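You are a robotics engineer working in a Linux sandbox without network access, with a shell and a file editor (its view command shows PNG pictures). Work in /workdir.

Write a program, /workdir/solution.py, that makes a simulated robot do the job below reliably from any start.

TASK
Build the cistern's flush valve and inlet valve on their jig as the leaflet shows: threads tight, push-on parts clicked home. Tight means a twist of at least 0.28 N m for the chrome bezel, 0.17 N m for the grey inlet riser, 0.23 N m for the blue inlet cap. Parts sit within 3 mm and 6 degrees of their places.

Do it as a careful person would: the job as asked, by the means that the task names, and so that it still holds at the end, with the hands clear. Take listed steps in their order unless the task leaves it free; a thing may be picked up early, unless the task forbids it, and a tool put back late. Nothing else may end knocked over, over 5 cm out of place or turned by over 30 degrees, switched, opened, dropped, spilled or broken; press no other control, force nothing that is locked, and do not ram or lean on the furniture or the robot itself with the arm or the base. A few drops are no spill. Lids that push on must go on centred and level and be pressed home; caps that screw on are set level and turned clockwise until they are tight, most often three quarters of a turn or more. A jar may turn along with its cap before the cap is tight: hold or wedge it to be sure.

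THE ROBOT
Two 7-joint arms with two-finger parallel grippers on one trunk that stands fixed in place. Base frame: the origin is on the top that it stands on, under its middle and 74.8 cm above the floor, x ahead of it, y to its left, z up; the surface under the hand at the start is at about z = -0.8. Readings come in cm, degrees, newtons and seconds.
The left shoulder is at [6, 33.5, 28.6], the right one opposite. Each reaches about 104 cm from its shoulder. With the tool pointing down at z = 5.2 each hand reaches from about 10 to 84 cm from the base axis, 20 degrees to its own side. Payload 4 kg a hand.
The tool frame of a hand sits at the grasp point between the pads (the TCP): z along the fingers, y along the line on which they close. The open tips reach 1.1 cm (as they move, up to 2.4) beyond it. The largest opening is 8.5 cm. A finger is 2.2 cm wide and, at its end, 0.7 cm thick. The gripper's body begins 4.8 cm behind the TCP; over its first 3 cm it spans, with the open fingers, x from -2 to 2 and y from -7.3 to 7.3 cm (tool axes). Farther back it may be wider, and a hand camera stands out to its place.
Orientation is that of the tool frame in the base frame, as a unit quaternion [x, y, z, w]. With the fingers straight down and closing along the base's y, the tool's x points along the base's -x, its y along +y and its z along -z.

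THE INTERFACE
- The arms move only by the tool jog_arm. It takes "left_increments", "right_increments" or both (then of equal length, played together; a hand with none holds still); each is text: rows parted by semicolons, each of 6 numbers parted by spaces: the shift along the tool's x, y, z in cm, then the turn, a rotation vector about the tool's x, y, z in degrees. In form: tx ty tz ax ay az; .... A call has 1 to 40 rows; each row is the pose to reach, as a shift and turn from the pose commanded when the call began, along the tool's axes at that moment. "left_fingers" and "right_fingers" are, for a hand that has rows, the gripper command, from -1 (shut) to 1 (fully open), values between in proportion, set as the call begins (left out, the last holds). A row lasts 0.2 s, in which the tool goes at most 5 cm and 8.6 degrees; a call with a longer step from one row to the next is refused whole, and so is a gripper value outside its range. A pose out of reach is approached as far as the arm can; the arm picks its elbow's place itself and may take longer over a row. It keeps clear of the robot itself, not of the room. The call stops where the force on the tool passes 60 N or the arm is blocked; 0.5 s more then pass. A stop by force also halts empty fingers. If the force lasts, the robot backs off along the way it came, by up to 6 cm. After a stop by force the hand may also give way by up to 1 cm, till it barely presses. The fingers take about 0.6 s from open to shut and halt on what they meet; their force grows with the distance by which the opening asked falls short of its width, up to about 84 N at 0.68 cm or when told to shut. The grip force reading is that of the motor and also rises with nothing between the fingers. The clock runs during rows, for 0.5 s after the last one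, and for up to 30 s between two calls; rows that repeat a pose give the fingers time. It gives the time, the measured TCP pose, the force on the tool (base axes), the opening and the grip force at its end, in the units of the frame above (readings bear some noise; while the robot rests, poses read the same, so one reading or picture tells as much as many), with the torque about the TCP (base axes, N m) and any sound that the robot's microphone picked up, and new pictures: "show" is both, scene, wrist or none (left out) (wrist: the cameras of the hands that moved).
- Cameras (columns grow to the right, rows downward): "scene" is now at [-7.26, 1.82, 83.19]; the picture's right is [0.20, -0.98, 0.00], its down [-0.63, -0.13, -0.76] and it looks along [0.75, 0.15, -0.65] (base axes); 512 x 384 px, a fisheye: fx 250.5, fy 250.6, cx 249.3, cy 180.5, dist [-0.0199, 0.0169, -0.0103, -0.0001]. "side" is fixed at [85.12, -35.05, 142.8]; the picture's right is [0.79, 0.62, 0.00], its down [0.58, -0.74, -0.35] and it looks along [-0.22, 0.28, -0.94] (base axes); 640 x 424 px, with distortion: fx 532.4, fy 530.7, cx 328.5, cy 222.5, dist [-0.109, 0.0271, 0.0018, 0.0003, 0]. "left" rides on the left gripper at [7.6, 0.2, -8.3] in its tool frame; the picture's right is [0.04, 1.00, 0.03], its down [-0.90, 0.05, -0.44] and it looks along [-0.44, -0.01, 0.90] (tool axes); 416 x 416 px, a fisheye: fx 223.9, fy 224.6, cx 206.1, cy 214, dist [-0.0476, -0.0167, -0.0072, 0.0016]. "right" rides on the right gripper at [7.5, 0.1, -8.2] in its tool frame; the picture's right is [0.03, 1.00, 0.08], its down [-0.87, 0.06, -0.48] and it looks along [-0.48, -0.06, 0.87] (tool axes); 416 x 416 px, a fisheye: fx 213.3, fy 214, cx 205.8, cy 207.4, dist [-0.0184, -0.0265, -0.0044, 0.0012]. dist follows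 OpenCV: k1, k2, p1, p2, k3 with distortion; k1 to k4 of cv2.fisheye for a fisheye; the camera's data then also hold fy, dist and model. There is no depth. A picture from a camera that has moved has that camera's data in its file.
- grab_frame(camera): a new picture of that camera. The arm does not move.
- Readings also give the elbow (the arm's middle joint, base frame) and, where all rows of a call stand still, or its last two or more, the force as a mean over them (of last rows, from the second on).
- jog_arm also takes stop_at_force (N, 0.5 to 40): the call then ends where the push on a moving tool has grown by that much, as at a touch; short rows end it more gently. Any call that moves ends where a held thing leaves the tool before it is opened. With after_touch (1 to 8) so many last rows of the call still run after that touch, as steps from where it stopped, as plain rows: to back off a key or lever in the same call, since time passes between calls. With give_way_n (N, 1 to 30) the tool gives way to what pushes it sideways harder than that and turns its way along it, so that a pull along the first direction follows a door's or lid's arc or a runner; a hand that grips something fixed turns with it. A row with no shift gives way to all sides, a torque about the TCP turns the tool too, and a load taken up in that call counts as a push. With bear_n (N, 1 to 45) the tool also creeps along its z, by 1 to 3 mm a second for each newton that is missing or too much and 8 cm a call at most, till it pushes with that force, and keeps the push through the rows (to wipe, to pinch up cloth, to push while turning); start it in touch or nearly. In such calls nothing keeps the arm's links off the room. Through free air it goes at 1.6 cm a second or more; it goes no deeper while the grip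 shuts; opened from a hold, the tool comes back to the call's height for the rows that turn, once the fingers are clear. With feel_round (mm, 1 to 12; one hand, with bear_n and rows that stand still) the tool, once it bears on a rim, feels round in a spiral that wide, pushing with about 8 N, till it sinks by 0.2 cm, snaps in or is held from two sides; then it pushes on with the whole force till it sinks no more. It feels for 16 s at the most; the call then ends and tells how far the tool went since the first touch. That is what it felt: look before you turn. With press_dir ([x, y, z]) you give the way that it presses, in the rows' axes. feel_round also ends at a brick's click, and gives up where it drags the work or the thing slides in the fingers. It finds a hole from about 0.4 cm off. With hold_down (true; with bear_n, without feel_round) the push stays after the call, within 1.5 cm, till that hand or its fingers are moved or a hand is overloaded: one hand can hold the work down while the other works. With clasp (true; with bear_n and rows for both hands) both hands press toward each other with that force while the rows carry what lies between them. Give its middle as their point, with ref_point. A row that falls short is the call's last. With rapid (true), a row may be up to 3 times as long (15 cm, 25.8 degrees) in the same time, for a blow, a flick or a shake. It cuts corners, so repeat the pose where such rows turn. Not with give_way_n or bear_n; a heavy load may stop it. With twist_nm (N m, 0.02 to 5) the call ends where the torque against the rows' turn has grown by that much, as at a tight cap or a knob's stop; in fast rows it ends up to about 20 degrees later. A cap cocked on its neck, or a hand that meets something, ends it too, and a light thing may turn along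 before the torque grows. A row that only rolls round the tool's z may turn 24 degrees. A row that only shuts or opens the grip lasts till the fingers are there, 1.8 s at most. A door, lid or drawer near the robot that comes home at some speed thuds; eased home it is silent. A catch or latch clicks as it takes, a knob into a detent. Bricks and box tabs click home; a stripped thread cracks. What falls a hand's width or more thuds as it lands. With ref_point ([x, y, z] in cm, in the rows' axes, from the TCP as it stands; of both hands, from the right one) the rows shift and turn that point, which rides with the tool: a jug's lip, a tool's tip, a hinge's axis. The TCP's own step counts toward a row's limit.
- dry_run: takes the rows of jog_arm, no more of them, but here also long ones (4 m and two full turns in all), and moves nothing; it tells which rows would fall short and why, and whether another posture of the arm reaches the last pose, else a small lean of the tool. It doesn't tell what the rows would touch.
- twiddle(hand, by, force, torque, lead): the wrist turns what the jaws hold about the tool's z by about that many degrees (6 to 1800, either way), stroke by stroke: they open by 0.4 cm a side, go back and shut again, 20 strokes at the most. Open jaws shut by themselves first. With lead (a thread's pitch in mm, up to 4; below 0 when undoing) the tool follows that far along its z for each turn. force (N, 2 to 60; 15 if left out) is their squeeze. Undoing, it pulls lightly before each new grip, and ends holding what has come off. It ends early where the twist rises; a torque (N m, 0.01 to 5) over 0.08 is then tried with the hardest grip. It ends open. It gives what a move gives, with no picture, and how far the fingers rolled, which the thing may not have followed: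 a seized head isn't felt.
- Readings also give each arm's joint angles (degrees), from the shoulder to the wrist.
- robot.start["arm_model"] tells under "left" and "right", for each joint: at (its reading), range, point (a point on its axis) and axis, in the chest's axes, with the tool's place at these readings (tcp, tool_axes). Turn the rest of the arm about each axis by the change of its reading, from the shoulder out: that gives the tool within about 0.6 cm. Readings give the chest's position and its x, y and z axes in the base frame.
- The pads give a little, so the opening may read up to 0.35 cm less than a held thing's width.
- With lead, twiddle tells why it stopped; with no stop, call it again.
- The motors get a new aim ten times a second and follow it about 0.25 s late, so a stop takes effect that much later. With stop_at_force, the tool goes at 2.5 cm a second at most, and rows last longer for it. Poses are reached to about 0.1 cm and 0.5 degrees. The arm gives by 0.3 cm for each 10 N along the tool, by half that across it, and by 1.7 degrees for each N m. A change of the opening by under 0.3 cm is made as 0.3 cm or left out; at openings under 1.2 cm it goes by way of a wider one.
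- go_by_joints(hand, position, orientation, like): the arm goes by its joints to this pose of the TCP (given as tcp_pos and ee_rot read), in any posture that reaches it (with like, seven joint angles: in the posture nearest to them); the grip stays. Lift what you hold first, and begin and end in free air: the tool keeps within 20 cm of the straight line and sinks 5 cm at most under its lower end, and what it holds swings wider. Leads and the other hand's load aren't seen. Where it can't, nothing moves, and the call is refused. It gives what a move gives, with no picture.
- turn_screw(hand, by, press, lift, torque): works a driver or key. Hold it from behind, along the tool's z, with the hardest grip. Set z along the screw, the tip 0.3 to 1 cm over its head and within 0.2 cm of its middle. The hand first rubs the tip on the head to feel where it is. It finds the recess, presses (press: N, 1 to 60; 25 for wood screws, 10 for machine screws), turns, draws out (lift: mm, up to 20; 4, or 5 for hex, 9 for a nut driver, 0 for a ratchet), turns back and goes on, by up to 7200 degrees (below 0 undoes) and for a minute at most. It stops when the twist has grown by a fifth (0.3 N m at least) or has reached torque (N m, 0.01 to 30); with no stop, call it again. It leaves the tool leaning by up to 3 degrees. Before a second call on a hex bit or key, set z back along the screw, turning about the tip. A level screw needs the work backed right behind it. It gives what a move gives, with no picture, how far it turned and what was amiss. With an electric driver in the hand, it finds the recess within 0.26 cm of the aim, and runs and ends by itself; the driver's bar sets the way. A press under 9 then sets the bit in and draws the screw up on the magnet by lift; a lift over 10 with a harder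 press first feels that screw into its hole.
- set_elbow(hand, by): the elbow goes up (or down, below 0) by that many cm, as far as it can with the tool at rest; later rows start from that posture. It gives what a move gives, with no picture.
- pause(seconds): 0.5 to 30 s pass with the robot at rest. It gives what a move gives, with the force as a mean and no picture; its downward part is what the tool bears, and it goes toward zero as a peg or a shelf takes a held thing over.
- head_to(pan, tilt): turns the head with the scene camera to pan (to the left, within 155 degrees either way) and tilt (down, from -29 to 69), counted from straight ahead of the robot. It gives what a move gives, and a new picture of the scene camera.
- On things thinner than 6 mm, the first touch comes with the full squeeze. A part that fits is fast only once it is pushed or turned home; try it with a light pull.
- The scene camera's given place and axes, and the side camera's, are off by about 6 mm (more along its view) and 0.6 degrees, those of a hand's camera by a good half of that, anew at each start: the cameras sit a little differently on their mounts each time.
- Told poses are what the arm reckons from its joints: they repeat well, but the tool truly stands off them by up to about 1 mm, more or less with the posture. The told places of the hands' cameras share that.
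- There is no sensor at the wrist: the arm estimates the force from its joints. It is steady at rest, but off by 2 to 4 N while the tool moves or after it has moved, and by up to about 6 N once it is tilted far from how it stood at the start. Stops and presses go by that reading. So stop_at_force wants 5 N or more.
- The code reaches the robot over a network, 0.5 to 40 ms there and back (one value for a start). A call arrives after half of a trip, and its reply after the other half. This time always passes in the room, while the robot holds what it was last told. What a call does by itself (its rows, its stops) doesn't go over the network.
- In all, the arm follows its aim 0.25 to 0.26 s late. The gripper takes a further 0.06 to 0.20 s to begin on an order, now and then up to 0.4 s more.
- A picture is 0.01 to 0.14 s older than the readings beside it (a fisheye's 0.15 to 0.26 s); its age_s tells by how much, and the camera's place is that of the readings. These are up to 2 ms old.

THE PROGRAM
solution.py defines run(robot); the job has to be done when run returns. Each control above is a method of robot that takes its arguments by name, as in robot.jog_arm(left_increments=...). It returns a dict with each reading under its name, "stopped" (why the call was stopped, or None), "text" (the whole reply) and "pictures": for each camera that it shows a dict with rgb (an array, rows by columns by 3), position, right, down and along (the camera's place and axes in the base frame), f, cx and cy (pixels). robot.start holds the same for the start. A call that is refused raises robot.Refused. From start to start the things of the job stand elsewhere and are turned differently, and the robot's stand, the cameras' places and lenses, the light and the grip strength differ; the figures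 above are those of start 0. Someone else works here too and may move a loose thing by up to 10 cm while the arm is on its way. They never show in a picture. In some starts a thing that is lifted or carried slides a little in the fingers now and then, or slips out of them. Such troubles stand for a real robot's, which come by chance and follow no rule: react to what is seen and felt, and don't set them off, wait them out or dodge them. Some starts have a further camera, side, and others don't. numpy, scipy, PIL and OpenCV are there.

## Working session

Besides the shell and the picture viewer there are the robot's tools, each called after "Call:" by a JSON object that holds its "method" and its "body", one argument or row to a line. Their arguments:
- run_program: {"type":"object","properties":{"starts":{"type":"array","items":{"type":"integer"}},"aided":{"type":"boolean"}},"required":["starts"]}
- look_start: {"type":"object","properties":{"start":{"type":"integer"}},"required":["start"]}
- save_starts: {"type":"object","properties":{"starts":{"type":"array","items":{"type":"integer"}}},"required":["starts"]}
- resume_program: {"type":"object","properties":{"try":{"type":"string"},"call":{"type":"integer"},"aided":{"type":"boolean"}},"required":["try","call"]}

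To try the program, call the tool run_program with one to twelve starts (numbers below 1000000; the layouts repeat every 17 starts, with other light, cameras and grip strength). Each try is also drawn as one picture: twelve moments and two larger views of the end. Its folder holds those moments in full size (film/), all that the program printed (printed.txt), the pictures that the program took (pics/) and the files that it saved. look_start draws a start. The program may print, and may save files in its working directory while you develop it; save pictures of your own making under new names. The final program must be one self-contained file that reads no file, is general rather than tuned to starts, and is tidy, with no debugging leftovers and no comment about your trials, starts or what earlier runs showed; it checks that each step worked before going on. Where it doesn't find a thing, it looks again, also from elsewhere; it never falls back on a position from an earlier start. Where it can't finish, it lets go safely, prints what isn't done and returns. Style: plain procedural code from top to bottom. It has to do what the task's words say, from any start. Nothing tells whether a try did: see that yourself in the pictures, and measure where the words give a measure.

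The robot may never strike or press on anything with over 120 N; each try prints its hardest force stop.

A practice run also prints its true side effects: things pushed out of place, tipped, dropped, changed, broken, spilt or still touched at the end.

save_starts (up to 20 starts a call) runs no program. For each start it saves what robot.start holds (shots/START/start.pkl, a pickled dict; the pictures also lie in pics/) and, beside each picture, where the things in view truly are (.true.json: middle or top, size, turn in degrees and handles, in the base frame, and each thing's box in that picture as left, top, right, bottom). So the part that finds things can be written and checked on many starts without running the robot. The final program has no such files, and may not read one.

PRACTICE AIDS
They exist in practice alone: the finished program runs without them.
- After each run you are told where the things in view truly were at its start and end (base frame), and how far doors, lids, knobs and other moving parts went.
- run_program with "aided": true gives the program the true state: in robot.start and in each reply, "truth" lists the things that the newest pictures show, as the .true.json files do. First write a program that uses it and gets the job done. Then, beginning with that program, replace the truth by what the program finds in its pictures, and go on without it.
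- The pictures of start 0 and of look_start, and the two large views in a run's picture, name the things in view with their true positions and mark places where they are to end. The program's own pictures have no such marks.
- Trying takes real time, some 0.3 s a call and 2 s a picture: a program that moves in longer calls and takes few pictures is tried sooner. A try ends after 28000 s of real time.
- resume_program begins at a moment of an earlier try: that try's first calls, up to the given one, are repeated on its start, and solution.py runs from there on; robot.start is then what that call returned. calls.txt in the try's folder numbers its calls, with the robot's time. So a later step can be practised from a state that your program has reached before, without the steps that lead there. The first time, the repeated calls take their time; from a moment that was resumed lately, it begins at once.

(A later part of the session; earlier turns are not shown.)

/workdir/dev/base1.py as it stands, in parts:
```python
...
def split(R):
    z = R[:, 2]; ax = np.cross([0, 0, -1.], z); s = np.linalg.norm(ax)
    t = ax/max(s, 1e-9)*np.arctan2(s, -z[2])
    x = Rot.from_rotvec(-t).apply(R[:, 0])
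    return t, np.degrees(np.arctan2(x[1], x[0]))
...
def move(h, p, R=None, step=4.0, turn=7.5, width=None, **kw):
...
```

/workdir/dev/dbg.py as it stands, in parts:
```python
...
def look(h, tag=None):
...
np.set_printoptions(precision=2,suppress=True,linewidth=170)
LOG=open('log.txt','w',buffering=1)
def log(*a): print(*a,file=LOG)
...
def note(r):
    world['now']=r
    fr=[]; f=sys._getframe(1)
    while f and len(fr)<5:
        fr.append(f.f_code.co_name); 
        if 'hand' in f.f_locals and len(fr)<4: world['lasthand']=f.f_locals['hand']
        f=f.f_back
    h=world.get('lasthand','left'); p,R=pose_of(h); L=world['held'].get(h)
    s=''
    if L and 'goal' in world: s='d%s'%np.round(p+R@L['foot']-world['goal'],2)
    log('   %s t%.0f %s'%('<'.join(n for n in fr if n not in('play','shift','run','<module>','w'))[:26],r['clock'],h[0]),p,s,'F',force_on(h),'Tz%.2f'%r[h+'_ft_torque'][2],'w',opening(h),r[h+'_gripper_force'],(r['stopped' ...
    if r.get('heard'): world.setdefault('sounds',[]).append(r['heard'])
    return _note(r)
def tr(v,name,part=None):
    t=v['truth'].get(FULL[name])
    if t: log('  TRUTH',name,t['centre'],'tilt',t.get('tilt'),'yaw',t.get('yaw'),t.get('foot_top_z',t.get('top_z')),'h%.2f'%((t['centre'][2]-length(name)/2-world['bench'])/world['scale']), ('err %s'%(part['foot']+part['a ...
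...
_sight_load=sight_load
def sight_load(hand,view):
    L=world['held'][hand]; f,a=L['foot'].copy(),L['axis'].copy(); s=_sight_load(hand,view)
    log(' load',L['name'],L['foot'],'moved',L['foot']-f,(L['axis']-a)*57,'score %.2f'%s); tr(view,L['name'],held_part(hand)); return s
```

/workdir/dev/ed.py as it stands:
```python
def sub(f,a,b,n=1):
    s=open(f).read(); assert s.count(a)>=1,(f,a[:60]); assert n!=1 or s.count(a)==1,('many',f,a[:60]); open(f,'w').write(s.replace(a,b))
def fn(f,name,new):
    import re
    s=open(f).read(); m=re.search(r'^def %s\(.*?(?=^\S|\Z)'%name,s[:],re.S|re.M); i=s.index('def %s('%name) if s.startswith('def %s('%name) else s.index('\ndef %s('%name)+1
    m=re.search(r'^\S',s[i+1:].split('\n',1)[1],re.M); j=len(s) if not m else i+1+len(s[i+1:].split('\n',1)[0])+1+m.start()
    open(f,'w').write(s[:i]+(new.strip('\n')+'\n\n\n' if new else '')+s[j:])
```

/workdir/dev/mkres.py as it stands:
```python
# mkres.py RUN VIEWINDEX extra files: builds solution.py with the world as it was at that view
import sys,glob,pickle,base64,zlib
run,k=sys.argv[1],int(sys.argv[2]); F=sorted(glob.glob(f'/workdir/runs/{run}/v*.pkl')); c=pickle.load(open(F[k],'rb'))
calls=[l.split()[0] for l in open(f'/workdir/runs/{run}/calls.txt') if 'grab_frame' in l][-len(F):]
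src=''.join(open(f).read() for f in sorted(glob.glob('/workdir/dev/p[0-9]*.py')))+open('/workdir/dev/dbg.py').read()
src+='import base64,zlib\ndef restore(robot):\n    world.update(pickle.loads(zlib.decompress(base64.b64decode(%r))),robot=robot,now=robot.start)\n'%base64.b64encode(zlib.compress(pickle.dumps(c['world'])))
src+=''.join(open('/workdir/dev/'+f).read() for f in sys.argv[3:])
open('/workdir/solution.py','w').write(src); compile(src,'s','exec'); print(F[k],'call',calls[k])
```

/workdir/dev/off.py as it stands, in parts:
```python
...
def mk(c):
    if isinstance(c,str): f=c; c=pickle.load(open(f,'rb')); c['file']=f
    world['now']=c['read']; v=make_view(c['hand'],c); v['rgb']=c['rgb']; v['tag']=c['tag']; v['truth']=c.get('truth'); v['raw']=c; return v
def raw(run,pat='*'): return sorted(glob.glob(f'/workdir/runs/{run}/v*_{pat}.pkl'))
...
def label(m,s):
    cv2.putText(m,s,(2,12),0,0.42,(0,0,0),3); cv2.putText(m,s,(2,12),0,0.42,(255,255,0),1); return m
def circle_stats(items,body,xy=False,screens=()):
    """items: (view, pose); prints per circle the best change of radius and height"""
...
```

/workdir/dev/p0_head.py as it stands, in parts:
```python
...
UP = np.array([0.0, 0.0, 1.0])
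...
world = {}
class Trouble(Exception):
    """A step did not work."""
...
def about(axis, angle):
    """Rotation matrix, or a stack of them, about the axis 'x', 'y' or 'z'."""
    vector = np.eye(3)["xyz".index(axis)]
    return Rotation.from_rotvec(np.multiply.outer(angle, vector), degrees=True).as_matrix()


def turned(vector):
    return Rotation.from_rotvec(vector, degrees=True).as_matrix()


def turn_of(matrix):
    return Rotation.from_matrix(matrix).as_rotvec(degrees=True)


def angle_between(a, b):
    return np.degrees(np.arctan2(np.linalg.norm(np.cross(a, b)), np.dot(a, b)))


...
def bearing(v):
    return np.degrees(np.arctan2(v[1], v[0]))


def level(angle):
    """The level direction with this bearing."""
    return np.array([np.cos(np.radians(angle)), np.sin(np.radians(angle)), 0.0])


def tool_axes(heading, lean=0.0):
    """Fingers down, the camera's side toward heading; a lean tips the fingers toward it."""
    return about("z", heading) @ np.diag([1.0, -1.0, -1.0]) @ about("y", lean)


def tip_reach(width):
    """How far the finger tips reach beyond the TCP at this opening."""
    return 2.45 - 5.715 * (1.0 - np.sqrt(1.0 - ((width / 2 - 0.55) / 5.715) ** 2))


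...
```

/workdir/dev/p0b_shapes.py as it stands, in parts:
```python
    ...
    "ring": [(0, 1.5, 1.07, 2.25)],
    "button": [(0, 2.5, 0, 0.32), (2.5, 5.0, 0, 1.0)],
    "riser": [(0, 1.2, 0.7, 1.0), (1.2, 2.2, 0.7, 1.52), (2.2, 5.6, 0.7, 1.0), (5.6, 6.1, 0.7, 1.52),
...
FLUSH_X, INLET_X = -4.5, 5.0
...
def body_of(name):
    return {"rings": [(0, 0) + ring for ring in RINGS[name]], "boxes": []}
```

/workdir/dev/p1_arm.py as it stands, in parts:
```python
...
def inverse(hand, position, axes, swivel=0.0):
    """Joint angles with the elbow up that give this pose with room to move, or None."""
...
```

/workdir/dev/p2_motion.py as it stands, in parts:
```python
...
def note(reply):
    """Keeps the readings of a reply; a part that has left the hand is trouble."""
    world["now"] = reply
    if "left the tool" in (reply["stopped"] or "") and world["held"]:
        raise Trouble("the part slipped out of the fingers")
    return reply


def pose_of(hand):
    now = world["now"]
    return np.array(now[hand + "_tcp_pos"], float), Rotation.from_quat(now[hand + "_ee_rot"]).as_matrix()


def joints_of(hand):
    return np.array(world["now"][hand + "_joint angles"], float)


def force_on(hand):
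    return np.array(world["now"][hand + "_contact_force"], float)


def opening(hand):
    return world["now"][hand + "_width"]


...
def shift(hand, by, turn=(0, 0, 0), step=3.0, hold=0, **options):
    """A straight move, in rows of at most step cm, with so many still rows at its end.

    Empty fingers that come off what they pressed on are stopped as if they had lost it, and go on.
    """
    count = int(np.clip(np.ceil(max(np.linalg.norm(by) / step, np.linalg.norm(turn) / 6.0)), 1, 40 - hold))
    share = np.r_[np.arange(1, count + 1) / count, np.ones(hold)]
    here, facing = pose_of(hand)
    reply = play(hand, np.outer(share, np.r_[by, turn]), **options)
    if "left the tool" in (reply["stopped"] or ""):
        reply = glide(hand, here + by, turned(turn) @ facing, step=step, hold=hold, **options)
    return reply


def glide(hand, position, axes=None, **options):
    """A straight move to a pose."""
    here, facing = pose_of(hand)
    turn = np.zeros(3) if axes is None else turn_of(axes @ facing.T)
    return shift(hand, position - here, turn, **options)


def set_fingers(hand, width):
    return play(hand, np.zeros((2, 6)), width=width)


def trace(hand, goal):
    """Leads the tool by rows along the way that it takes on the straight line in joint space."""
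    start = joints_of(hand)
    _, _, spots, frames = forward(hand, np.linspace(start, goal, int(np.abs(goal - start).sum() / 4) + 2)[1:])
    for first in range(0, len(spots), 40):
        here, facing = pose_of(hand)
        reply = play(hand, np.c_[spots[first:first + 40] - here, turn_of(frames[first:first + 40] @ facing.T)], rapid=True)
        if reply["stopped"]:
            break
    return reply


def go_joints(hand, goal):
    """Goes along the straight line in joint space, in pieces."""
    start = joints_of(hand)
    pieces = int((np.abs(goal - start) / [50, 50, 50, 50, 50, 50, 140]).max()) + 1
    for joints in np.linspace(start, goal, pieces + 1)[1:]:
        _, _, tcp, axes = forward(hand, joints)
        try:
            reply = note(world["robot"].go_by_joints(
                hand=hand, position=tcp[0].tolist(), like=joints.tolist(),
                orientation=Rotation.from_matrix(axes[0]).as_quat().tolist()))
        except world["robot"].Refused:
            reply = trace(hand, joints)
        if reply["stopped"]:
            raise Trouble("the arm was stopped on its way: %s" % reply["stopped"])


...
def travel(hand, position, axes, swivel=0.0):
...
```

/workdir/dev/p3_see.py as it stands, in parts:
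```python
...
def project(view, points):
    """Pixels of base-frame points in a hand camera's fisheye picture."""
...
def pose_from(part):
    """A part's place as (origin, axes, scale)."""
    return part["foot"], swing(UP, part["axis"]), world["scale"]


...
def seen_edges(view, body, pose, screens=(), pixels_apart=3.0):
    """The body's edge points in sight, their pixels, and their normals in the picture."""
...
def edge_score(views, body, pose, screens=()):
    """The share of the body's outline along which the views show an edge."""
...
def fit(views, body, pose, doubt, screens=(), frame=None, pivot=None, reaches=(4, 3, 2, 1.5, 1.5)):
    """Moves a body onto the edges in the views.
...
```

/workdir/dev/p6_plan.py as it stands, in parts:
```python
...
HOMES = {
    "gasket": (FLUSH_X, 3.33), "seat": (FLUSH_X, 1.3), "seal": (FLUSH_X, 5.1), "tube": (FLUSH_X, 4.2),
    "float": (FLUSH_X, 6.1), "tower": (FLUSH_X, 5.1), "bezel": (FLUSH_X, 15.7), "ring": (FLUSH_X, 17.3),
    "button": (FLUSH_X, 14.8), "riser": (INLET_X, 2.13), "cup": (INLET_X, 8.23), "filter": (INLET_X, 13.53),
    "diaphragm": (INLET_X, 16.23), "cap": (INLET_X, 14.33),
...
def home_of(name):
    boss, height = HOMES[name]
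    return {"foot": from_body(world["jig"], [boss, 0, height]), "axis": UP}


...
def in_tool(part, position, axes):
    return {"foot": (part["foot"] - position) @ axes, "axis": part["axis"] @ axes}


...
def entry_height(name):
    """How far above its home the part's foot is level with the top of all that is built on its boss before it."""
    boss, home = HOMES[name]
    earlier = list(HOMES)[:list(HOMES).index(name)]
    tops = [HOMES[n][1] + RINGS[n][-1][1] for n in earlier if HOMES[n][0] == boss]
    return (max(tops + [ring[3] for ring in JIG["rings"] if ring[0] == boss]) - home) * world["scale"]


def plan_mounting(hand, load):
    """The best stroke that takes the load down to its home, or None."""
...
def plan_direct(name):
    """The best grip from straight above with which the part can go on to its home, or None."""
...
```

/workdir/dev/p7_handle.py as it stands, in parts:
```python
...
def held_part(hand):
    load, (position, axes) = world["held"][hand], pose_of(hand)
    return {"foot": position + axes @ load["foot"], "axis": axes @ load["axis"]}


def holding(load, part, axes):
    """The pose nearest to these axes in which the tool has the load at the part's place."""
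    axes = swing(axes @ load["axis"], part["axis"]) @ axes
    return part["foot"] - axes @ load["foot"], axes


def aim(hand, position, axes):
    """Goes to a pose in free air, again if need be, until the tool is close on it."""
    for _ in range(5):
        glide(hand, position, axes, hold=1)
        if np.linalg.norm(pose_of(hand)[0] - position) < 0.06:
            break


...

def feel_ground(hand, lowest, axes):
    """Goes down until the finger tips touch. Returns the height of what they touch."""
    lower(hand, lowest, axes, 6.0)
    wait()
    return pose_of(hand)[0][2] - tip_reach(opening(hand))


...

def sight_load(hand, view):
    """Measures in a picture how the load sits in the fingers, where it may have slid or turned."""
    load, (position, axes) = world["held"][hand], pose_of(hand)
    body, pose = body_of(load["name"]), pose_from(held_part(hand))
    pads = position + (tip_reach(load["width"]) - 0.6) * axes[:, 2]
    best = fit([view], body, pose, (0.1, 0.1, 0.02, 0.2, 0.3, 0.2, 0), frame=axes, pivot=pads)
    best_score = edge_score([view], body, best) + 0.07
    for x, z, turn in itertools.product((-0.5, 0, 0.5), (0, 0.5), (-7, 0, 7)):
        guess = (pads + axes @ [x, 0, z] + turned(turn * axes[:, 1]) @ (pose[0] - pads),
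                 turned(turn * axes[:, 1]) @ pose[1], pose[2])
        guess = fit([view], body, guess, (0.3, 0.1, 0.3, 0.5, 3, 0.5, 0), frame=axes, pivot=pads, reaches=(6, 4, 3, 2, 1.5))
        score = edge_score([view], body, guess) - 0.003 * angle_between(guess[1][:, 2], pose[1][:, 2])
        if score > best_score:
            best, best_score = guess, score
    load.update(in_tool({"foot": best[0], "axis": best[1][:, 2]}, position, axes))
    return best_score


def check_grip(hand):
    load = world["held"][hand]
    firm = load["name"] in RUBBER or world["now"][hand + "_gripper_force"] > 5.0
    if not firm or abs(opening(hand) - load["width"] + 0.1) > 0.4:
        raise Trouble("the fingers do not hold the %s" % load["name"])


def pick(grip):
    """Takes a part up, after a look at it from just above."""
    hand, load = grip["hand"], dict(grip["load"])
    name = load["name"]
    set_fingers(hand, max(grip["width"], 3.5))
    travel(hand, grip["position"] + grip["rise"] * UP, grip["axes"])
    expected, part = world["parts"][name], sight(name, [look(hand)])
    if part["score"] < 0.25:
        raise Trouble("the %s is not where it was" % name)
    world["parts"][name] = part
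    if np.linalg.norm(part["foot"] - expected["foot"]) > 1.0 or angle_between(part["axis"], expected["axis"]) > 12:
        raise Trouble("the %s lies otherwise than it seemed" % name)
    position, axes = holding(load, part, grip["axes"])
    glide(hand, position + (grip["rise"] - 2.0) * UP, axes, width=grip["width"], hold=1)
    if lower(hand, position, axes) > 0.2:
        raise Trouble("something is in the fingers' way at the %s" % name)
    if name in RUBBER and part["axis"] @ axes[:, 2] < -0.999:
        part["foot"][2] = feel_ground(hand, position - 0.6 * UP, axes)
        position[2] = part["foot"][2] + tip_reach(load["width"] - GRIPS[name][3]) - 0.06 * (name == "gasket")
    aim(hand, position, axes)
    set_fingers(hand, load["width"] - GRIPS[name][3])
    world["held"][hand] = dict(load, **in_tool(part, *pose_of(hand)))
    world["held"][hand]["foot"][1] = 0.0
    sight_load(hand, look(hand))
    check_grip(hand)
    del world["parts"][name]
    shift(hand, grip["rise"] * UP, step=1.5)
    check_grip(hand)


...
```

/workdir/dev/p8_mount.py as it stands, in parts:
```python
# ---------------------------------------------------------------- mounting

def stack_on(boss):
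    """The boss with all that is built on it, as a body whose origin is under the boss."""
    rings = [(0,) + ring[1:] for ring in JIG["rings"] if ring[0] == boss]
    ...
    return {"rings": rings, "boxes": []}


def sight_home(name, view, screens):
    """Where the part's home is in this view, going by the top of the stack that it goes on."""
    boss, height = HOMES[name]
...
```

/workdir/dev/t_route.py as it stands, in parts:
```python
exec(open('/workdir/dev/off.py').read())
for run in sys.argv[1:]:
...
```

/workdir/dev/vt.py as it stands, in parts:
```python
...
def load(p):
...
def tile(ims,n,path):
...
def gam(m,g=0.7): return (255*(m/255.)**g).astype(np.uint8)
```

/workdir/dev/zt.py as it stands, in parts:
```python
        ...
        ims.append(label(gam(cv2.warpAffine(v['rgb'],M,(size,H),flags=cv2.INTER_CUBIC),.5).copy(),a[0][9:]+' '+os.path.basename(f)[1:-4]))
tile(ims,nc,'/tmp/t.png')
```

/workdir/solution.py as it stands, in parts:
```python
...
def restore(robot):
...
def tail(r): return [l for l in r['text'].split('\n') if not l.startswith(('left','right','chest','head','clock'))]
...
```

```bash
cd /workdir/dev; python3 - <<'E'
from ed import *
fn('p2_motion.py','play','''
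def aim_of(hand):
    """The pose last commanded, from which rows count. The tool stands a little off it, anew after each move."""
    return world["aims"].get(hand) or pose_of(hand)


def play(hand, rows, width=None, **options):
    """Plays rows of shifts and turns that are given in base axes."""
    (position, axes), rows = aim_of(hand), np.asarray(rows, float)
    steps = np.c_[rows[:, :3] @ axes, rows[:, 3:] @ axes]
    options[hand + "_increments"] = "; ".join(" ".join("%.4f" % v for v in step) for step in steps)
    if width is not None:
        options[hand + "_fingers"] = float(np.clip(width / 4.25 - 1, -1, 1))
    try:
        reply = world["robot"].jog_arm(**options)
    except world["robot"].Refused as refusal:
        raise Trouble("a move was refused: %s" % refusal)
    as_told = not reply["stopped"] and "bear_n" not in options
    world["aims"][hand] = (position + rows[-1, :3], turned(rows[-1, 3:]) @ axes) if as_told else None
    return note(reply)
''')
sub('p2_motion.py','here, facing = pose_of(hand)','here, facing = aim_of(hand)',0)
sub('p2_motion.py','''            reply = note(world["robot"].go_by_joints(
                hand=hand, position=tcp[0].tolist(), like=joints.tolist(),
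                orientation=Rotation.from_matrix(axes[0]).as_quat().tolist()))
''','''            reply = world["robot"].go_by_joints(hand=hand, position=tcp[0].tolist(), like=joints.tolist(),
                                                orientation=Rotation.from_matrix(axes[0]).as_quat().tolist())
            world["aims"][hand] = None if reply["stopped"] else (tcp[0], axes[0])
''')
sub('p2_motion.py','''        if reply["stopped"]:
            raise Trouble("the arm was''','''        if note(reply)["stopped"]:
            raise Trouble("the arm was''')
sub('dbg.py',"(r['stopped'] or '')[15:90],","'e%s'%np.round((p-aim_of(h)[0])*100).astype(int),'STOP' if 'as much as was asked' in (r['stopped'] or '') else (r['stopped'] or '').split('hand): ')[-1][:110],")
sub('dbg.py',"LOG=open","world['aims']={}\ndef tail(r): return [l for l in r['text'].split('\\n') if not l.startswith(('left','right','chest','head ','clock'))]\nLOG=open")
E
ls ../runs/019_start3 | grep tower
cat > e9.py <<'E'
def st(h,tag,r=None):
    p,R=pose_of(h); print(tag,p-world['p0'],'rot',turn_of(R@world['R0'].T).round(1),'F',force_on(h),'T',world['now'][h+'_ft_torque'],tail(r) if r else '')
def run(robot):
    restore(robot); h='left'; p,R=pose_of(h); R0=tool_axes(bearing(R[:,0])); s=world['scale']
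    top=np.array([33.72,-2.78,16.2]); world.update(p0=top,R0=R0)
    glide(h,top+6*UP,R0); v=look(h); world['mounted'].append('tower'); hm=sight_home('bezel',v,[]); top[:2]=hm['foot'][:2]; print(hm)
    w=5.8*s+0.6; set_fingers(h,w); q=top+(tip_reach(w)-2.2)*UP; glide(h,q,R0,step=1); st(h,'round')
    for k in range(14):
        r=glide(h,q+R0[:,1]*(0.2+0.05*k),R0); st(h,'side %d'%k,r)
        if r.get('heard'): break
    glide(h,q,R0); glide(h,top+4*UP,R0); set_fingers(h,2.05); z=top+tip_reach(2.05)*UP; glide(h,z+0.3*UP,R0); f0=force_on(h); st(h,'over')
    for k in range(9):
        f=force_on(h)-f0; r=shift(h,np.r_[0.015*f[:2],-0.25]); st(h,'press',r)
        if r.get('heard') or force_on(h)[2]>45: break
    glide(h,z+0.3*UP,R0,step=.5); st(h,'off'); glide(h,top+4*UP,R0); set_fingers(h,w); glide(h,q,R0,step=1); st(h,'round')
    r=set_fingers(h,w-1.0); st(h,'grip',r)
    for k in range(6):
        r=shift(h,[0,0,0],[0,0,-2]); st(h,'twist',r)
    r=set_fingers(h,w); st(h,'open',r); glide(h,top+4*UP); tr(look(h),'tower')
E
python3 mkres.py 019_start3 53 e9.py
```

```text
v046_pick-tower.pkl
v047_pick-tower.pkl
v048_setdown-tower.pkl
v049_pick-tower.pkl
v050_pick-tower.pkl
v051_mountpart-tower.pkl
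v052_mountpart-tower.pkl
v053_H-tower.pkl
/workdir/runs/019_start3/v053_H-tower.pkl call 334
```

Call:
{"method": "resume_program", "body": {
  "try": "019_start3",
  "call": 334,
  "aided": true
}}

```text
start 3: the program ran to its end; ended at 610 s after 42 calls; force stops 0; side effects: none; picture: runs/021_start3/film.png
truly, at the start (base frame, cm): black base gasket middle [17.8, -11.6, 0.1]; red flush seal middle [45.9, -4.0, 0.1]; white overflow tube middle [25.3, -14.4, 4.8], turned -117.0 degrees; blue float middle [58.7, 18.3, 1.5], turned 134.0 degrees; green centre button middle [30.0, -9.8, 2.9], turned 168.0 degrees; black float cup middle [23.6, 31.7, 1.7], turned -77.0 degrees; yellow inlet filter middle [53.5, -32.0, 1.3], turned -53.0 degrees; orange diaphragm middle [23.0, -16.4, 0.1], turned 75.0 degrees; grey valve seat middle [20.0, -1.5, 1.9], turned -162.0 degrees; white valve tower middle [43.0, 37.1, 2.6], turned -46.0 degrees; chrome bezel middle [25.2, 4.9, 0.8], turned -18.0 degrees; teal ring button middle [13.2, 8.8, 0.4], turned 30.0 degrees; grey inlet riser middle [44.3, -29.3, 8.2], turned -90.0 degrees; blue inlet cap middle [47.1, -45.8, 1.3], turned 73.0 degrees; leaflet middle [59.7, -7.6, 12.2], turned -95.0 degrees
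truly, at the end (base frame, cm): black base gasket middle [34.0, -2.8, 3.4]; red flush seal middle [33.9, -2.7, 5.1]; white overflow tube middle [33.8, -2.8, 9.1], turned -40.0 degrees; blue float middle [33.8, -2.8, 7.7], turned 39.0 degrees; green centre button middle [30.0, -9.8, 2.9], turned 168.0 degrees; black float cup middle [23.6, 31.7, 1.7], turned -77.0 degrees; yellow inlet filter middle [53.5, -32.0, 1.3], turned -53.0 degrees; orange diaphragm middle [23.0, -16.4, 0.1], turned 75.0 degrees; grey valve seat middle [33.7, -2.8, 3.2], turned -127.0 degrees; white valve tower middle [33.7, -2.8, 10.5], turned -16.0 degrees; chrome bezel middle [25.2, 4.9, 0.8], turned -18.0 degrees; teal ring button middle [13.2, 8.8, 0.4], turned 30.0 degrees; grey inlet riser middle [44.3, -29.3, 8.2], turned -90.0 degrees; blue inlet cap middle [47.1, -45.8, 1.3], turned 73.0 degrees; leaflet middle [59.7, -7.6, 12.2], turned -95.0 degrees
26, -0.04] []
side 2 [-0.26 -0.22 -0.39] rot [ 0.1 -0.1  0. ] F [ 1.   2.1 -0.7] T [-0.41, 0.32, -0.11] []
side 3 [-0.25 -0.22 -0.38] rot [ 0.1 -0.1  0. ] F [ 1.   2.1 -0.8] T [-0.42, 0.32, -0.11] []
side 4 [-0.25 -0.28 -0.39] rot [ 0.1 -0.3  0. ] F [ 1.4  3.6 -0.4] T [-0.44, 0.26, -0.08] []
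side 5 [-0.26 -0.28 -0.39] rot [ 0.1 -0.3  0. ] F [ 1.8  4.1 -0.6] T [-0.45, 0.27, -0.08] []
side 6 [-0.27 -0.28 -0.39] rot [ 0.1 -0.4  0. ] F [ 2.9  4.  -0.8] T [-0.46, 0.26, -0.11] []
side 7 [-0.27 -0.27 -0.39] rot [ 0.1 -0.4  0. ] F [ 3.   3.9 -1. ] T [-0.45, 0.26, -0.11] []
side 8 [-0.28 -0.29 -0.39] rot [ 0.2 -0.3  0.1] F [ 3.5  5.6 -0.8] T [-0.45, 0.23, -0.09] []
side 9 [-0.28 -0.29 -0.39] rot [ 0.2 -0.3  0.1] F [ 3.6  5.6 -0.8] T [-0.44, 0.24, -0.09] []
side 10 [-0.54 -0.56 -0.38] rot [ 0.1 -0.4 -0.1] F [ 1.3  3.1 -1. ] T [-0.66, 0.3, -0.05] ['heard: pop']
over [-0.02 -0.08  2.73] rot [ 0.  -0.3  0. ] F [-0.3  1.7  0.8] T [-0.56, 0.13, 0.1] 
press [-0.04 -0.07  2.58] rot [ 0.  -0.3 -0.1] F [0.2 1.3 2.8] T [-0.55, 0.27, 0.11] []
press [-0.03 -0.08  2.58] rot [-0.1 -0.2 -0.1] F [-0.2  1.1  7.2] T [-0.55, 0.3, 0.11] []
press [ 0.05 -0.12  2.59] rot [-0.1 -0.3 -0.1] F [-0.9  2.1 11.9] T [-0.52, 0.32, 0.1] []
press [ 0.07 -0.14  2.59] rot [-0.3 -0.4  0. ] F [-1.2  2.7 15.5] T [-0.46, 0.37, 0.11] []
press [ 0.1  -0.21  2.56] rot [-0.2 -0.5  0. ] F [-1.3  3.2 20.7] T [-0.35, 0.32, 0.11] []
press [ 0.14 -0.25  2.54] rot [-0.3 -0.6  0. ] F [-1.4  2.7 24.4] T [-0.32, 0.34, 0.08] []
press [-0.   -0.12  2.49] rot [-0.2 -0.5  0. ] F [-2.8  5.1 26.6] T [-0.34, 0.42, 0.09] ['heard: snap']
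off [-0.   -0.03  2.78] rot [ 0.1 -0.1  0. ] F [-0.8  1.9  0.5] T [-0.63, 0.11, 0.06] 
round [-0.02  0.02 -0.39] rot [ 0.1 -0.1  0. ] F [-0.4  1.  -0.6] T [-0.44, 0.08, 0.15] 
grip [-0.03  0.01 -0.37] rot [ 0.1 -0.1  0. ] F [-0.3  1.  -0.4] T [-0.44, 0.1, 0.15] []
twist [-0.03  0.02 -0.37] rot [ 0.1 -0.1 -0.1] F [-1.1  0.6 -0.4] T [-0.44, 0.09, 0.99] []
twist [-0.01 -0.   -0.37] rot [ 0.1 -0.1 -0.8] F [-1.2 -0.3 -0.3] T [-0.46, 0.11, 1.74] []
twist [ 0.03 -0.06 -0.35] rot [-0.2 -0.2 -2.9] F [-1.  -1.2 -0.2] T [-0.49, 0.1, 1.68] []
twist [ 0.02 -0.05 -0.35] rot [-0.  -0.1 -5. ] F [-1.8  0.7 -0.7] T [-0.54, -0.03, 1.84] []
twist [ 0.05 -0.1  -0.35] rot [-0.2 -0.2 -6.7] F [-1.5 -1.3 -1.6] T [-0.54, -0.04, 1.83] []
twist [ 0.05 -0.1  -0.35] rot [-0.2 -0.2 -8.4] F [-1.5 -1.5 -1.1] T [-0.51, 0.04, 2.04] []
open [ 0.01 -0.01 -0.34] rot [ -0.3  -0.  -11.9] F [ 0.1  2.  -0.7] T [-0.41, 0.19, 0.05] []
```

```bash
cd /workdir/dev; ls ../runs/019_start14 | grep button; cat > t_b.py <<'E'
exec(open('/workdir/dev/off.py').read())
F=raw('019_start14'); ims=[]
for k in (69,70,71,72):
    c=pickle.load(open(F[k],'rb')); world.update(c['world']); v=mk(c)
    if k==70: L=dict(world['held']['right'])
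    if k>69: world['held']['right']=L; P=held_part('right')
    else: P=world['parts']['button']
    u=project(v,(P['foot']+3*P['axis'])[None])[0]; half=55; size=330; s=size/2/half; M=np.array([[s,0,size/2-s*u[0]],[0,s,size/2-s*u[1]]])
    m=gam(cv2.warpAffine(v['rgb'],M,(size,size),flags=cv2.INTER_CUBIC),.6).copy(); m0=m.copy()
    for q in seen_edges(v,body_of('button'),pose_from(P),(),3.0)[1]@M[:,:2].T+M[:,2]: cv2.circle(m,(int(round(q[0])),int(round(q[1]))),1,(255,0,255),-1)
    ims+=[m0,label(m,'%d %.2f'%(k,edge_score([v],body_of('button'),pose_from(P))))]
tile(ims,4,'/tmp/t.png')
E
python3 t_b.py
```

```text
v069_pick-button.pkl
v070_pick-button.pkl
v071_mountpart-button.pkl
v072_mountpart-button.pkl
v073_build-button.pkl
```

View /tmp/t.png

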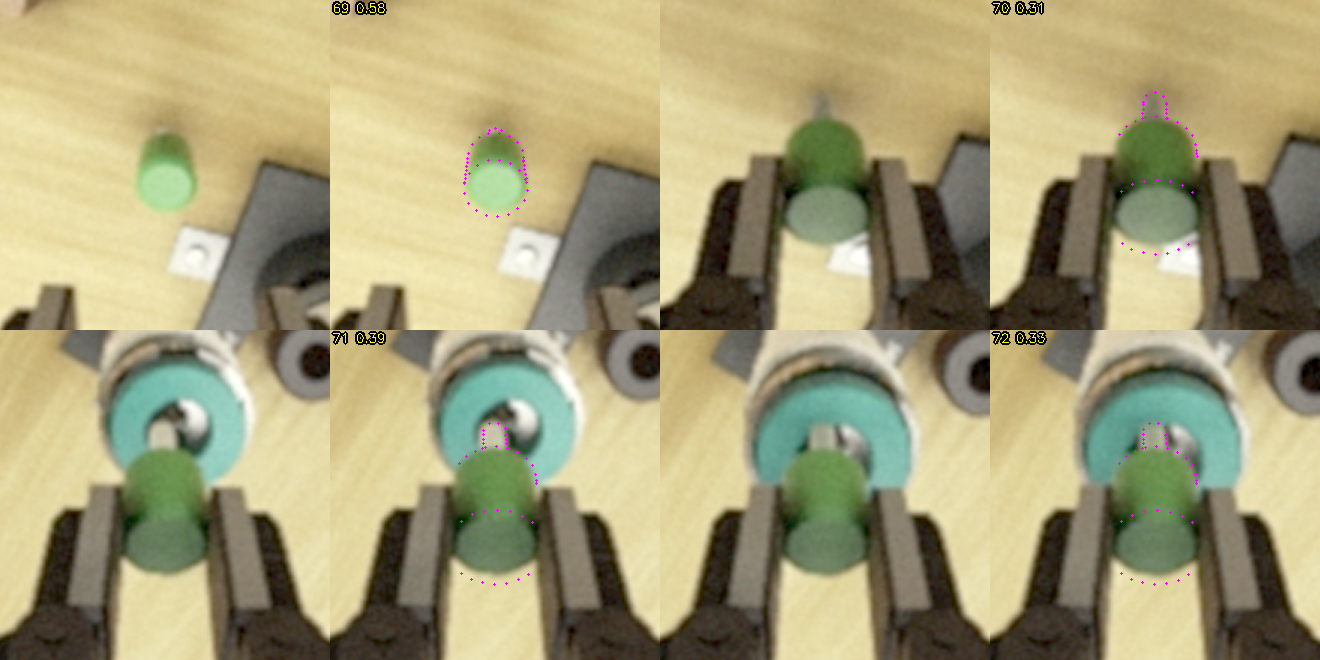

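```bash
cd /workdir/dev; export OMP_NUM_THREADS=1; python3 - <<'E'
from ed import *
sub('p0b_shapes.py','(2.5, 5.0, 0, 1.0)]','(2.5, 4.8, 0, 1.0), (4.8, 5.0, 0, 0.82)]')
E
cat > t_m.py <<'E'
exec(open('/workdir/dev/off.py').read())
runs=[os.path.basename(d) for p in sys.argv[1].split(',') for d in glob.glob('/workdir/runs/%s_*'%p)]
for name in sys.argv[2:]:
    items=[]
    for run in runs:
        F=raw(run)
        for i,f in enumerate(F):
            if 'pick-'+name not in f or not i or 'pick-' not in F[i-1]: continue
            c=pickle.load(open(f,'rb')); world.update(c['world']); h=c['hand']; L=world['held'].get(h)
            if not L or L['name']!=name or L['axis'][2]>-.99: continue
            v0=mk(F[i-1]); v=mk(c); P=held_part(h)
            pose=fit([v0,v],body_of(name),pose_from(P),(.1,.1,.1,0,0,0,0))
            if edge_score([v],body_of(name),pose)>.25: items+=[(u,fit([u],body_of(name),pose,(.1,.1,0,0,0,0,0))) for u in (v0,v)]; print('%.2f'%(pose[0][2]-P['foot'][2]),end=' ')
    print(name,len(items)//2); 
    if items: circle_stats(items,body_of(name))
E
python3 t_m.py 015,019 seat tube float tower bezel ring button
```

```text
-0.02 0.06 -0.05 -0.01 0.01 -0.12 seat 6
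  z0.00 r1.00: [-0.17 -0.07] t0.1;  z0.00 r1.75: [0.   0.07] t0.3;  z3.00 r2.90: [-0.03 -0.02] t0.2;  z3.80 r1.00: [ 0.03 -0.06] t0.4;  z3.80 r2.08: [-0.03  0.06] t0.3;  z3.80 r2.40: [-0.05 -0.07] t0.1;  z3.80 r2.90: [-0.02  0.03] t0.2;  z4.40 r2.08: [ 0.   -0.03] t0.4;  z4.40 r2.40: [ 0.02 -0.01] t0.2;  sides [(2.9, -0.05), (2.4, -0.03)]
0.06 -0.06 0.03 0.03 0.07 tube 5
  z1.60 r1.70: [0.   0.18] t0.4;  z1.90 r0.95: [-0.03  0.  ] t0.1;  z1.90 r1.70: [ 0.02 -0.03] t0.4;  z10.40 r0.65: [ 0. -0.] t0.4;  z10.40 r0.95: [ 0.05 -0.07] t0.2;  sides [(1.7, 0.01), (0.95, 0.05)]
-0.16 -0.00 -0.05 -0.17 -0.07 float 5
  z0.00 r1.10: [-0.01 -0.  ] t0.0;  z0.00 r2.10: [-0.08 -0.05] t0.2;  z3.60 r1.10: [-0.   -0.01] t0.3;  z3.60 r2.10: [-0.02 -0.02] t0.2;  sides [(2.1, -0.07)]
0.09 -0.06 0.09 tower 3
  z0.00 r2.90: [0.   0.14] t0.2;  z10.00 r1.05: [-0.    0.02] t0.3;  z10.60 r1.80: [ 0.02 -0.03] t0.1;  z10.60 r2.90: [-0.09 -0.05] t0.1;  z11.60 r1.05: [-0.02 -0.  ] t0.5;  z11.60 r1.80: [-0.03 -0.01] t0.1;  sides [(2.9, 0.01), (2.9, -0.01), (1.8, -0.01)]
-0.01 0.04 bezel 2
  z0.00 r2.33: [0.   0.11] t0.3;  z1.00 r0.42: [0.1  0.03] t0.3;  z1.30 r2.70: [-0.01 -0.08] t0.3;  z1.60 r0.42: [0.06 0.01] t0.4;  z1.60 r2.38: [-0.03  0.  ] t0.2;  z2.20 r2.38: [-0.   -0.02] t0.3;  z2.20 r2.70: [-0.02  0.03] t0.4;  sides [(2.7, -0.07), (2.7, -0.04)]
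-0.12 ring 1
  z0.00 r1.07: [0.05 0.02] t0.1;  z0.00 r2.25: [-0.01  0.06] t0.3;  z1.50 r1.07: [-0.01  0.  ] t0.5;  z1.50 r2.25: [ 0.01 -0.05] t0.3;  sides [(2.25, -0.06)]
-0.05 button 1
  z2.50 r1.00: [-0.05  0.01] t0.4;  z4.80 r0.82: [-0.03  0.13] t0.4;  z4.80 r1.00: [-0.   -0.04] t0.2;  z5.00 r0.82: [-0.01 -0.01] t0.4;  sides [(0.32, -0.07), (1.0, -0.03), (0.82, -0.02)]
```

```bash
cd /workdir/dev; python3 - <<'E'
from ed import *
sub('p6_plan.py','''    "gasket": (FLUSH_X, 3.33), "seat": (FLUSH_X, 1.3), "seal": (FLUSH_X, 5.1), "tube": (FLUSH_X, 4.2),
    "float": (FLUSH_X, 6.1), "tower": (FLUSH_X, 5.1), "bezel": (FLUSH_X, 15.7), "ring": (FLUSH_X, 17.3),
    "button": (FLUSH_X, 14.8),''','''    "gasket": (FLUSH_X, 3.4), "seat": (FLUSH_X, 1.32), "seal": (FLUSH_X, 5.15), "tube": (FLUSH_X, 4.3),
    "float": (FLUSH_X, 6.2), "tower": (FLUSH_X, 5.15), "bezel": (FLUSH_X, 15.95), "ring": (FLUSH_X, 17.55),
    "button": (FLUSH_X, 15.05),''')
fn('p7_handle.py','aim','''
def creep(hand, height, step=0.15):
    """Goes down to this height in small steps. Returns False as soon as the tool is held up, which takes little force."""
    while aim_of(hand)[0][2] > height + 0.01:
        reply = shift(hand, -min(step, aim_of(hand)[0][2] - height) * UP)
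        if reply["stopped"] or pose_of(hand)[0][2] > aim_of(hand)[0][2] + 0.13:
            return False
    return True
''')
fn('p7_handle.py','feel_ground','')
sub('p7_handle.py','''        part["foot"][2] = feel_ground(hand, position - 0.6 * UP, axes)
''','''        creep(hand, position[2] - 0.9)
        part["foot"][2] = pose_of(hand)[0][2] - tip_reach(opening(hand))
''')
sub('p7_handle.py','''    aim(hand, position, axes)
''','''        glide(hand, position, axes)
''')
fn('p7_handle.py','sight_load','''
def sight_load(hand, view, carried=True):
    """Measures in a picture how the load sits in the fingers. Once carried, it may have slid or turned in them."""
    load, (position, axes) = world["held"][hand], pose_of(hand)
    body, pose = body_of(load["name"]), pose_from(held_part(hand))
    pads = position + (tip_reach(load["width"]) - 0.6) * axes[:, 2]
    best = fit([view], body, pose, (0.1, 0.1, 0.02, 0.2, 0.3, 0.2, 0), frame=axes, pivot=pads)
    best_score = edge_score([view], body, best) + 0.1
    for x, z, turn in itertools.product((-0.5, 0, 0.5), (0, 0.5), (-7, 0, 7)) if carried else ():
        guess = (pads + axes @ [x, 0, z] + turned(turn * axes[:, 1]) @ (pose[0] - pads),
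                 turned(turn * axes[:, 1]) @ pose[1], pose[2])
        guess = fit([view], body, guess, (0.3, 0.1, 0.3, 0.5, 3, 0.5, 0), frame=axes, pivot=pads, reaches=(6, 4, 3, 2, 1.5))
        score = edge_score([view], body, guess) - 0.003 * angle_between(guess[1][:, 2], pose[1][:, 2])
        if score > best_score:
            best, best_score = guess, score
    load.update(in_tool({"foot": best[0], "axis": best[1][:, 2]}, position, axes))
    return best_score
''')
sub('p7_handle.py','''    sight_load(hand, look(hand))
    check_grip(hand)
    del world''','''    sight_load(hand, look(hand), carried=False)
    check_grip(hand)
    del world''')
sub('dbg.py','def sight_load(hand,view):','def sight_load(hand,view,**k):'); sub('dbg.py','_sight_load(hand,view)','_sight_load(hand,view,**k)')
E
cat >> p8_mount.py <<'E'
def insert(hand, position, axes, entry):
    """Lowers the load into its home. Where it lands on a rim instead, it is lifted and tried a little aside."""
    offsets = [np.zeros(3)] + [0.11 * level(way) for way in (0, 180, 60, 240, 120, 300)]
    offsets += [radius * level(way) for radius in (0.21, 0.32) for way in range(0, 1800, 150)]
    glide(hand, position + (entry + 0.4) * UP, axes, step=1.5)
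    for offset in offsets:
        glide(hand, np.r_[(position + axes @ offset)[:2], aim_of(hand)[0][2]])
        if all(creep(hand, position[2] + height, step) for height, step in ((entry - 0.5, 0.15), (1.0, 0.3), (-0.6, 0.15))):
            raise Trouble("it finds no seat")
        if pose_of(hand)[0][2] < position[2] + 0.38:
            return
        glide(hand, np.r_[aim_of(hand)[0][:2], pose_of(hand)[0][2] + 0.2])
    raise Trouble("it does not go in")


E
cat > e9.py <<'E'
def run(robot):
    restore(robot); world['parts']['tower']=home_of('tower'); world['mounted'].append('tower'); del world['goal']
    name=world['step']='bezel'; g=plan_direct(name); pick(g); hand=g['hand']; load=world['held'][hand]
    down=plan_mounting(hand,load); q=inverse(hand,down['position'],down['axes'])
    axes=about('z',150-q[6])@down['axes']; position,axes=holding(load,home_of(name),axes)
    travel(hand,position+(down['rise']+1)*UP,axes); print(joints_of(hand))
    v=look(hand); sight_load(hand,v)
    home=sight_home(name,v,[(body_of(name),pose_from(held_part(hand)))]); world['goal']=home['foot']; print(home,home_of(name))
    position,axes=holding(load,home,axes); insert(hand,position,axes,entry_height(name)); print('in at',pose_of(hand)[0]-position)
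    tr(look(hand),name,held_part(hand)); shift(hand,-0.3*UP); c=held_part(hand)['foot']; T0=world['now'][hand+'_ft_torque'][2]; a=0
    while a<315:
        d=20 if a<200 else 3; a+=d; p,R=aim_of(hand); r=shift(hand,about('z',-d)@(p-c)+c-p,[0,0,-d]); T=r[hand+'_ft_torque'][2]-T0
        print('%d T%.2f z%.2f'%(a,T,pose_of(hand)[0][2]-position[2]),force_on(hand).round(),joints_of(hand)[[2,6]],tail(r) or '',end='|')
        if T>1.6 or 'crack' in str(r.get('heard')): break
    tr(look(hand),name,held_part(hand))
E
python3 mkres.py 019_start3 53 e9.py
```

```text
/workdir/runs/019_start3/v053_H-tower.pkl call 334
```

Call:
{"method": "resume_program", "body": {
  "try": "019_start3",
  "call": 334,
  "aided": true
}}

```text
start 3: the program ran to its end; ended at 658 s after 83 calls; force stops 0; side effects: cw bezel is still touched; picture: runs/022_start3/film.png
truly, at the start (base frame, cm): black base gasket middle [17.8, -11.6, 0.1]; red flush seal middle [45.9, -4.0, 0.1]; white overflow tube middle [25.3, -14.4, 4.8], turned -117.0 degrees; blue float middle [58.7, 18.3, 1.5], turned 134.0 degrees; green centre button middle [30.0, -9.8, 2.9], turned 168.0 degrees; black float cup middle [23.6, 31.7, 1.7], turned -77.0 degrees; yellow inlet filter middle [53.5, -32.0, 1.3], turned -53.0 degrees; orange diaphragm middle [23.0, -16.4, 0.1], turned 75.0 degrees; grey valve seat middle [20.0, -1.5, 1.9], turned -162.0 degrees; white valve tower middle [43.0, 37.1, 2.6], turned -46.0 degrees; chrome bezel middle [25.2, 4.9, 0.8], turned -18.0 degrees; teal ring button middle [13.2, 8.8, 0.4], turned 30.0 degrees; grey inlet riser middle [44.3, -29.3, 8.2], turned -90.0 degrees; blue inlet cap middle [47.1, -45.8, 1.3], turned 73.0 degrees; leaflet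 middle [59.7, -7.6, 12.2], turned -95.0 degrees
truly, at the end (base frame, cm): black base gasket middle [34.0, -2.8, 3.4]; white overflow tube middle [33.8, -2.8, 9.1], turned -40.0 degrees; green centre button middle [30.0, -9.8, 2.9], turned 168.0 degrees; black float cup middle [23.6, 31.7, 1.7], turned -77.0 degrees; yellow inlet filter middle [53.5, -32.0, 1.3], turned -53.0 degrees; orange diaphragm middle [23.0, -16.4, 0.1], turned 75.0 degrees; grey valve seat middle [33.7, -2.8, 3.2], turned -127.0 degrees; white valve tower middle [33.8, -2.8, 10.6], turned -37.0 degrees; chrome bezel middle [33.8, -2.8, 16.6], turned 121.0 degrees; teal ring button middle [13.2, 8.8, 0.4], turned 30.0 degrees; grey inlet riser middle [44.3, -29.3, 8.2], turned -90.0 degrees; blue inlet cap middle [47.1, -45.8, 1.3], turned 73.0 degrees; leaflet middle [59.7, -7.6, 12.2], turned -95.0 degrees
[ 46.4  19.   -1.1 100.8   0.4  60.1 149.3]
{'foot': array([33.76, -2.76, 15.42]), 'axis': array([0., 0., 1.]), 'score': np.float64(0.7151860061541955)} {'foot': array([33.8 , -2.76, 15.42]), 'axis': array([0., 0., 1.])}
in at [0.09 0.06 0.11]
20 T0.14 z0.10 [-0. -3. 14.] [  2.3 130.9] |40 T0.13 z0.09 [ 0. -5. 13.] [  6.3 112.5] |60 T-0.14 z0.07 [ 0. -4. 14.] [12.2 95.3] |80 T0.01 z0.07 [-2. -4. 14.] [16.3 77. ] |100 T-0.04 z0.08 [-2. -4. 13.] [22.3 60. ] |120 T0.04 z0.07 [-2. -4. 13.] [26.4 42.3] |140 T-0.12 z0.07 [-3. -4. 13.] [30.7 24.1] |160 T-0.10 z0.08 [-5. -3. 13.] [36.5  7.6] |180 T-0.01 z0.08 [-4. -4. 13.] [ 41.1 -10. ] |200 T0.18 z0.06 [-4. -3. 14.] [ 47.2 -26.8] |203 T0.07 z0.07 [-4. -4. 14.] [ 47.9 -29.3] |206 T-0.16 z0.06 [-3. -2. 14.] [ 48.6 -31.7] |209 T-0.02 z0.06 [-4. -3. 14.] [ 49.3 -34.2] |212 T0.07 z0.05 [-4. -2. 13.] [ 49.9 -36.7] |215 T-0.01 z0.04 [-4. -2. 13.]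 [ 50.8 -39.6] |218 T0.01 z0.05 [-4. -2. 13.] [ 52.2 -41.7] |221 T0.08 z0.04 [-4. -1. 14.] [ 53.  -44.1] |224 T-0.11 z0.04 [-4. -1. 13.] [ 53.6 -46.4] |227 T-0.03 z0.03 [-4. -2. 14.] [ 54.4 -49.2] |230 T0.07 z0.02 [-6. -2. 14.] [ 55.2 -51.8] |233 T0.03 z0.02 [-5. -2. 14.] [ 55.7 -54.1] |236 T0.00 z0.02 [-4. -1. 15.] [ 56.5 -56.8] |239 T-0.04 z0.03 [-4. -2. 15.] [ 58.4 -58.8] |242 T0.08 z0.02 [-3. -1. 15.] [ 59.3 -61.3] |245 T0.04 z0.03 [-4. -1. 14.] [ 59.8 -63.6] |248 T-0.11 z0.01 [-3. -0. 14.] [ 60.7 -66.2] |251 T-0.14 z0.02 [-2. -0. 13.] [ 61.4 -68.8] |254 T-0.03 z0.01 [-2. -0. 13.] [ 62.1 -71.1] |257 T0.04 z0.01 [-3. -0. 12.] [ 62.8 -73.6] |260 T-0.06 z0.01 [-3. -1. 14.] [ 63.5 -76.1] |263 T-0.08 z0.01 [-3.  0. 13.] [ 64.2 -78.5] |266 T-0.16 z0.01 [-2. -0. 13.] [ 64.9 -80.9] |269 T-0.02 z-0.00 [-2. -0. 13.] [ 65.7 -83.5] |272 T0.09 z-0.00 [-2.  1. 11.] [ 66.4 -85.9] |275 T0.08 z-0.01 [-2.  0. 11.] [ 68.3 -87.8] |278 T0.07 z-0.00 [-2.  0. 11.] [ 69.  -90.4] |281 T-0.04 z-0.00 [-2.  1. 12.] [ 69.7 -92.8] |284 T-0.06 z-0.01 [-0.  2. 12.] [ 70.5 -95.1] |287 T-0.04 z-0.01 [-1.  1. 12.] [ 71.1 -97.7] |290 T-0.09 z-0.01 [-1.  0. 11.] [  71.9 -100.2] |293 T-0.09 z-0.02 [ 1.  1. 11.] [  72.7 -102.8] |296 T-0.01 z-0.02 [ 2.  1. 10.] [  73.4 -105.3] |299 T0.14 z-0.02 [ 2.  1. 10.] [  74.2 -107.9] |302 T0.01 z0.01 [-1.  0. 12.] [  74.8 -110.4] |305 T0.04 z0.01 [-1.  0. 12.] [  75.4 -112.8] |308 T0.11 z-0.00 [ 0. -1. 12.] [  76.3 -115.5] |311 T-0.08 z-0.00 [-0. -0. 13.] [  76.9 -118. ] |314 T-0.04 z-0.00 [ 0. -1. 12.] [  77.6 -120.4] |317 T-0.04 z-0.00 [ 0.  0. 13.] [  79.1 -122.4] |
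```

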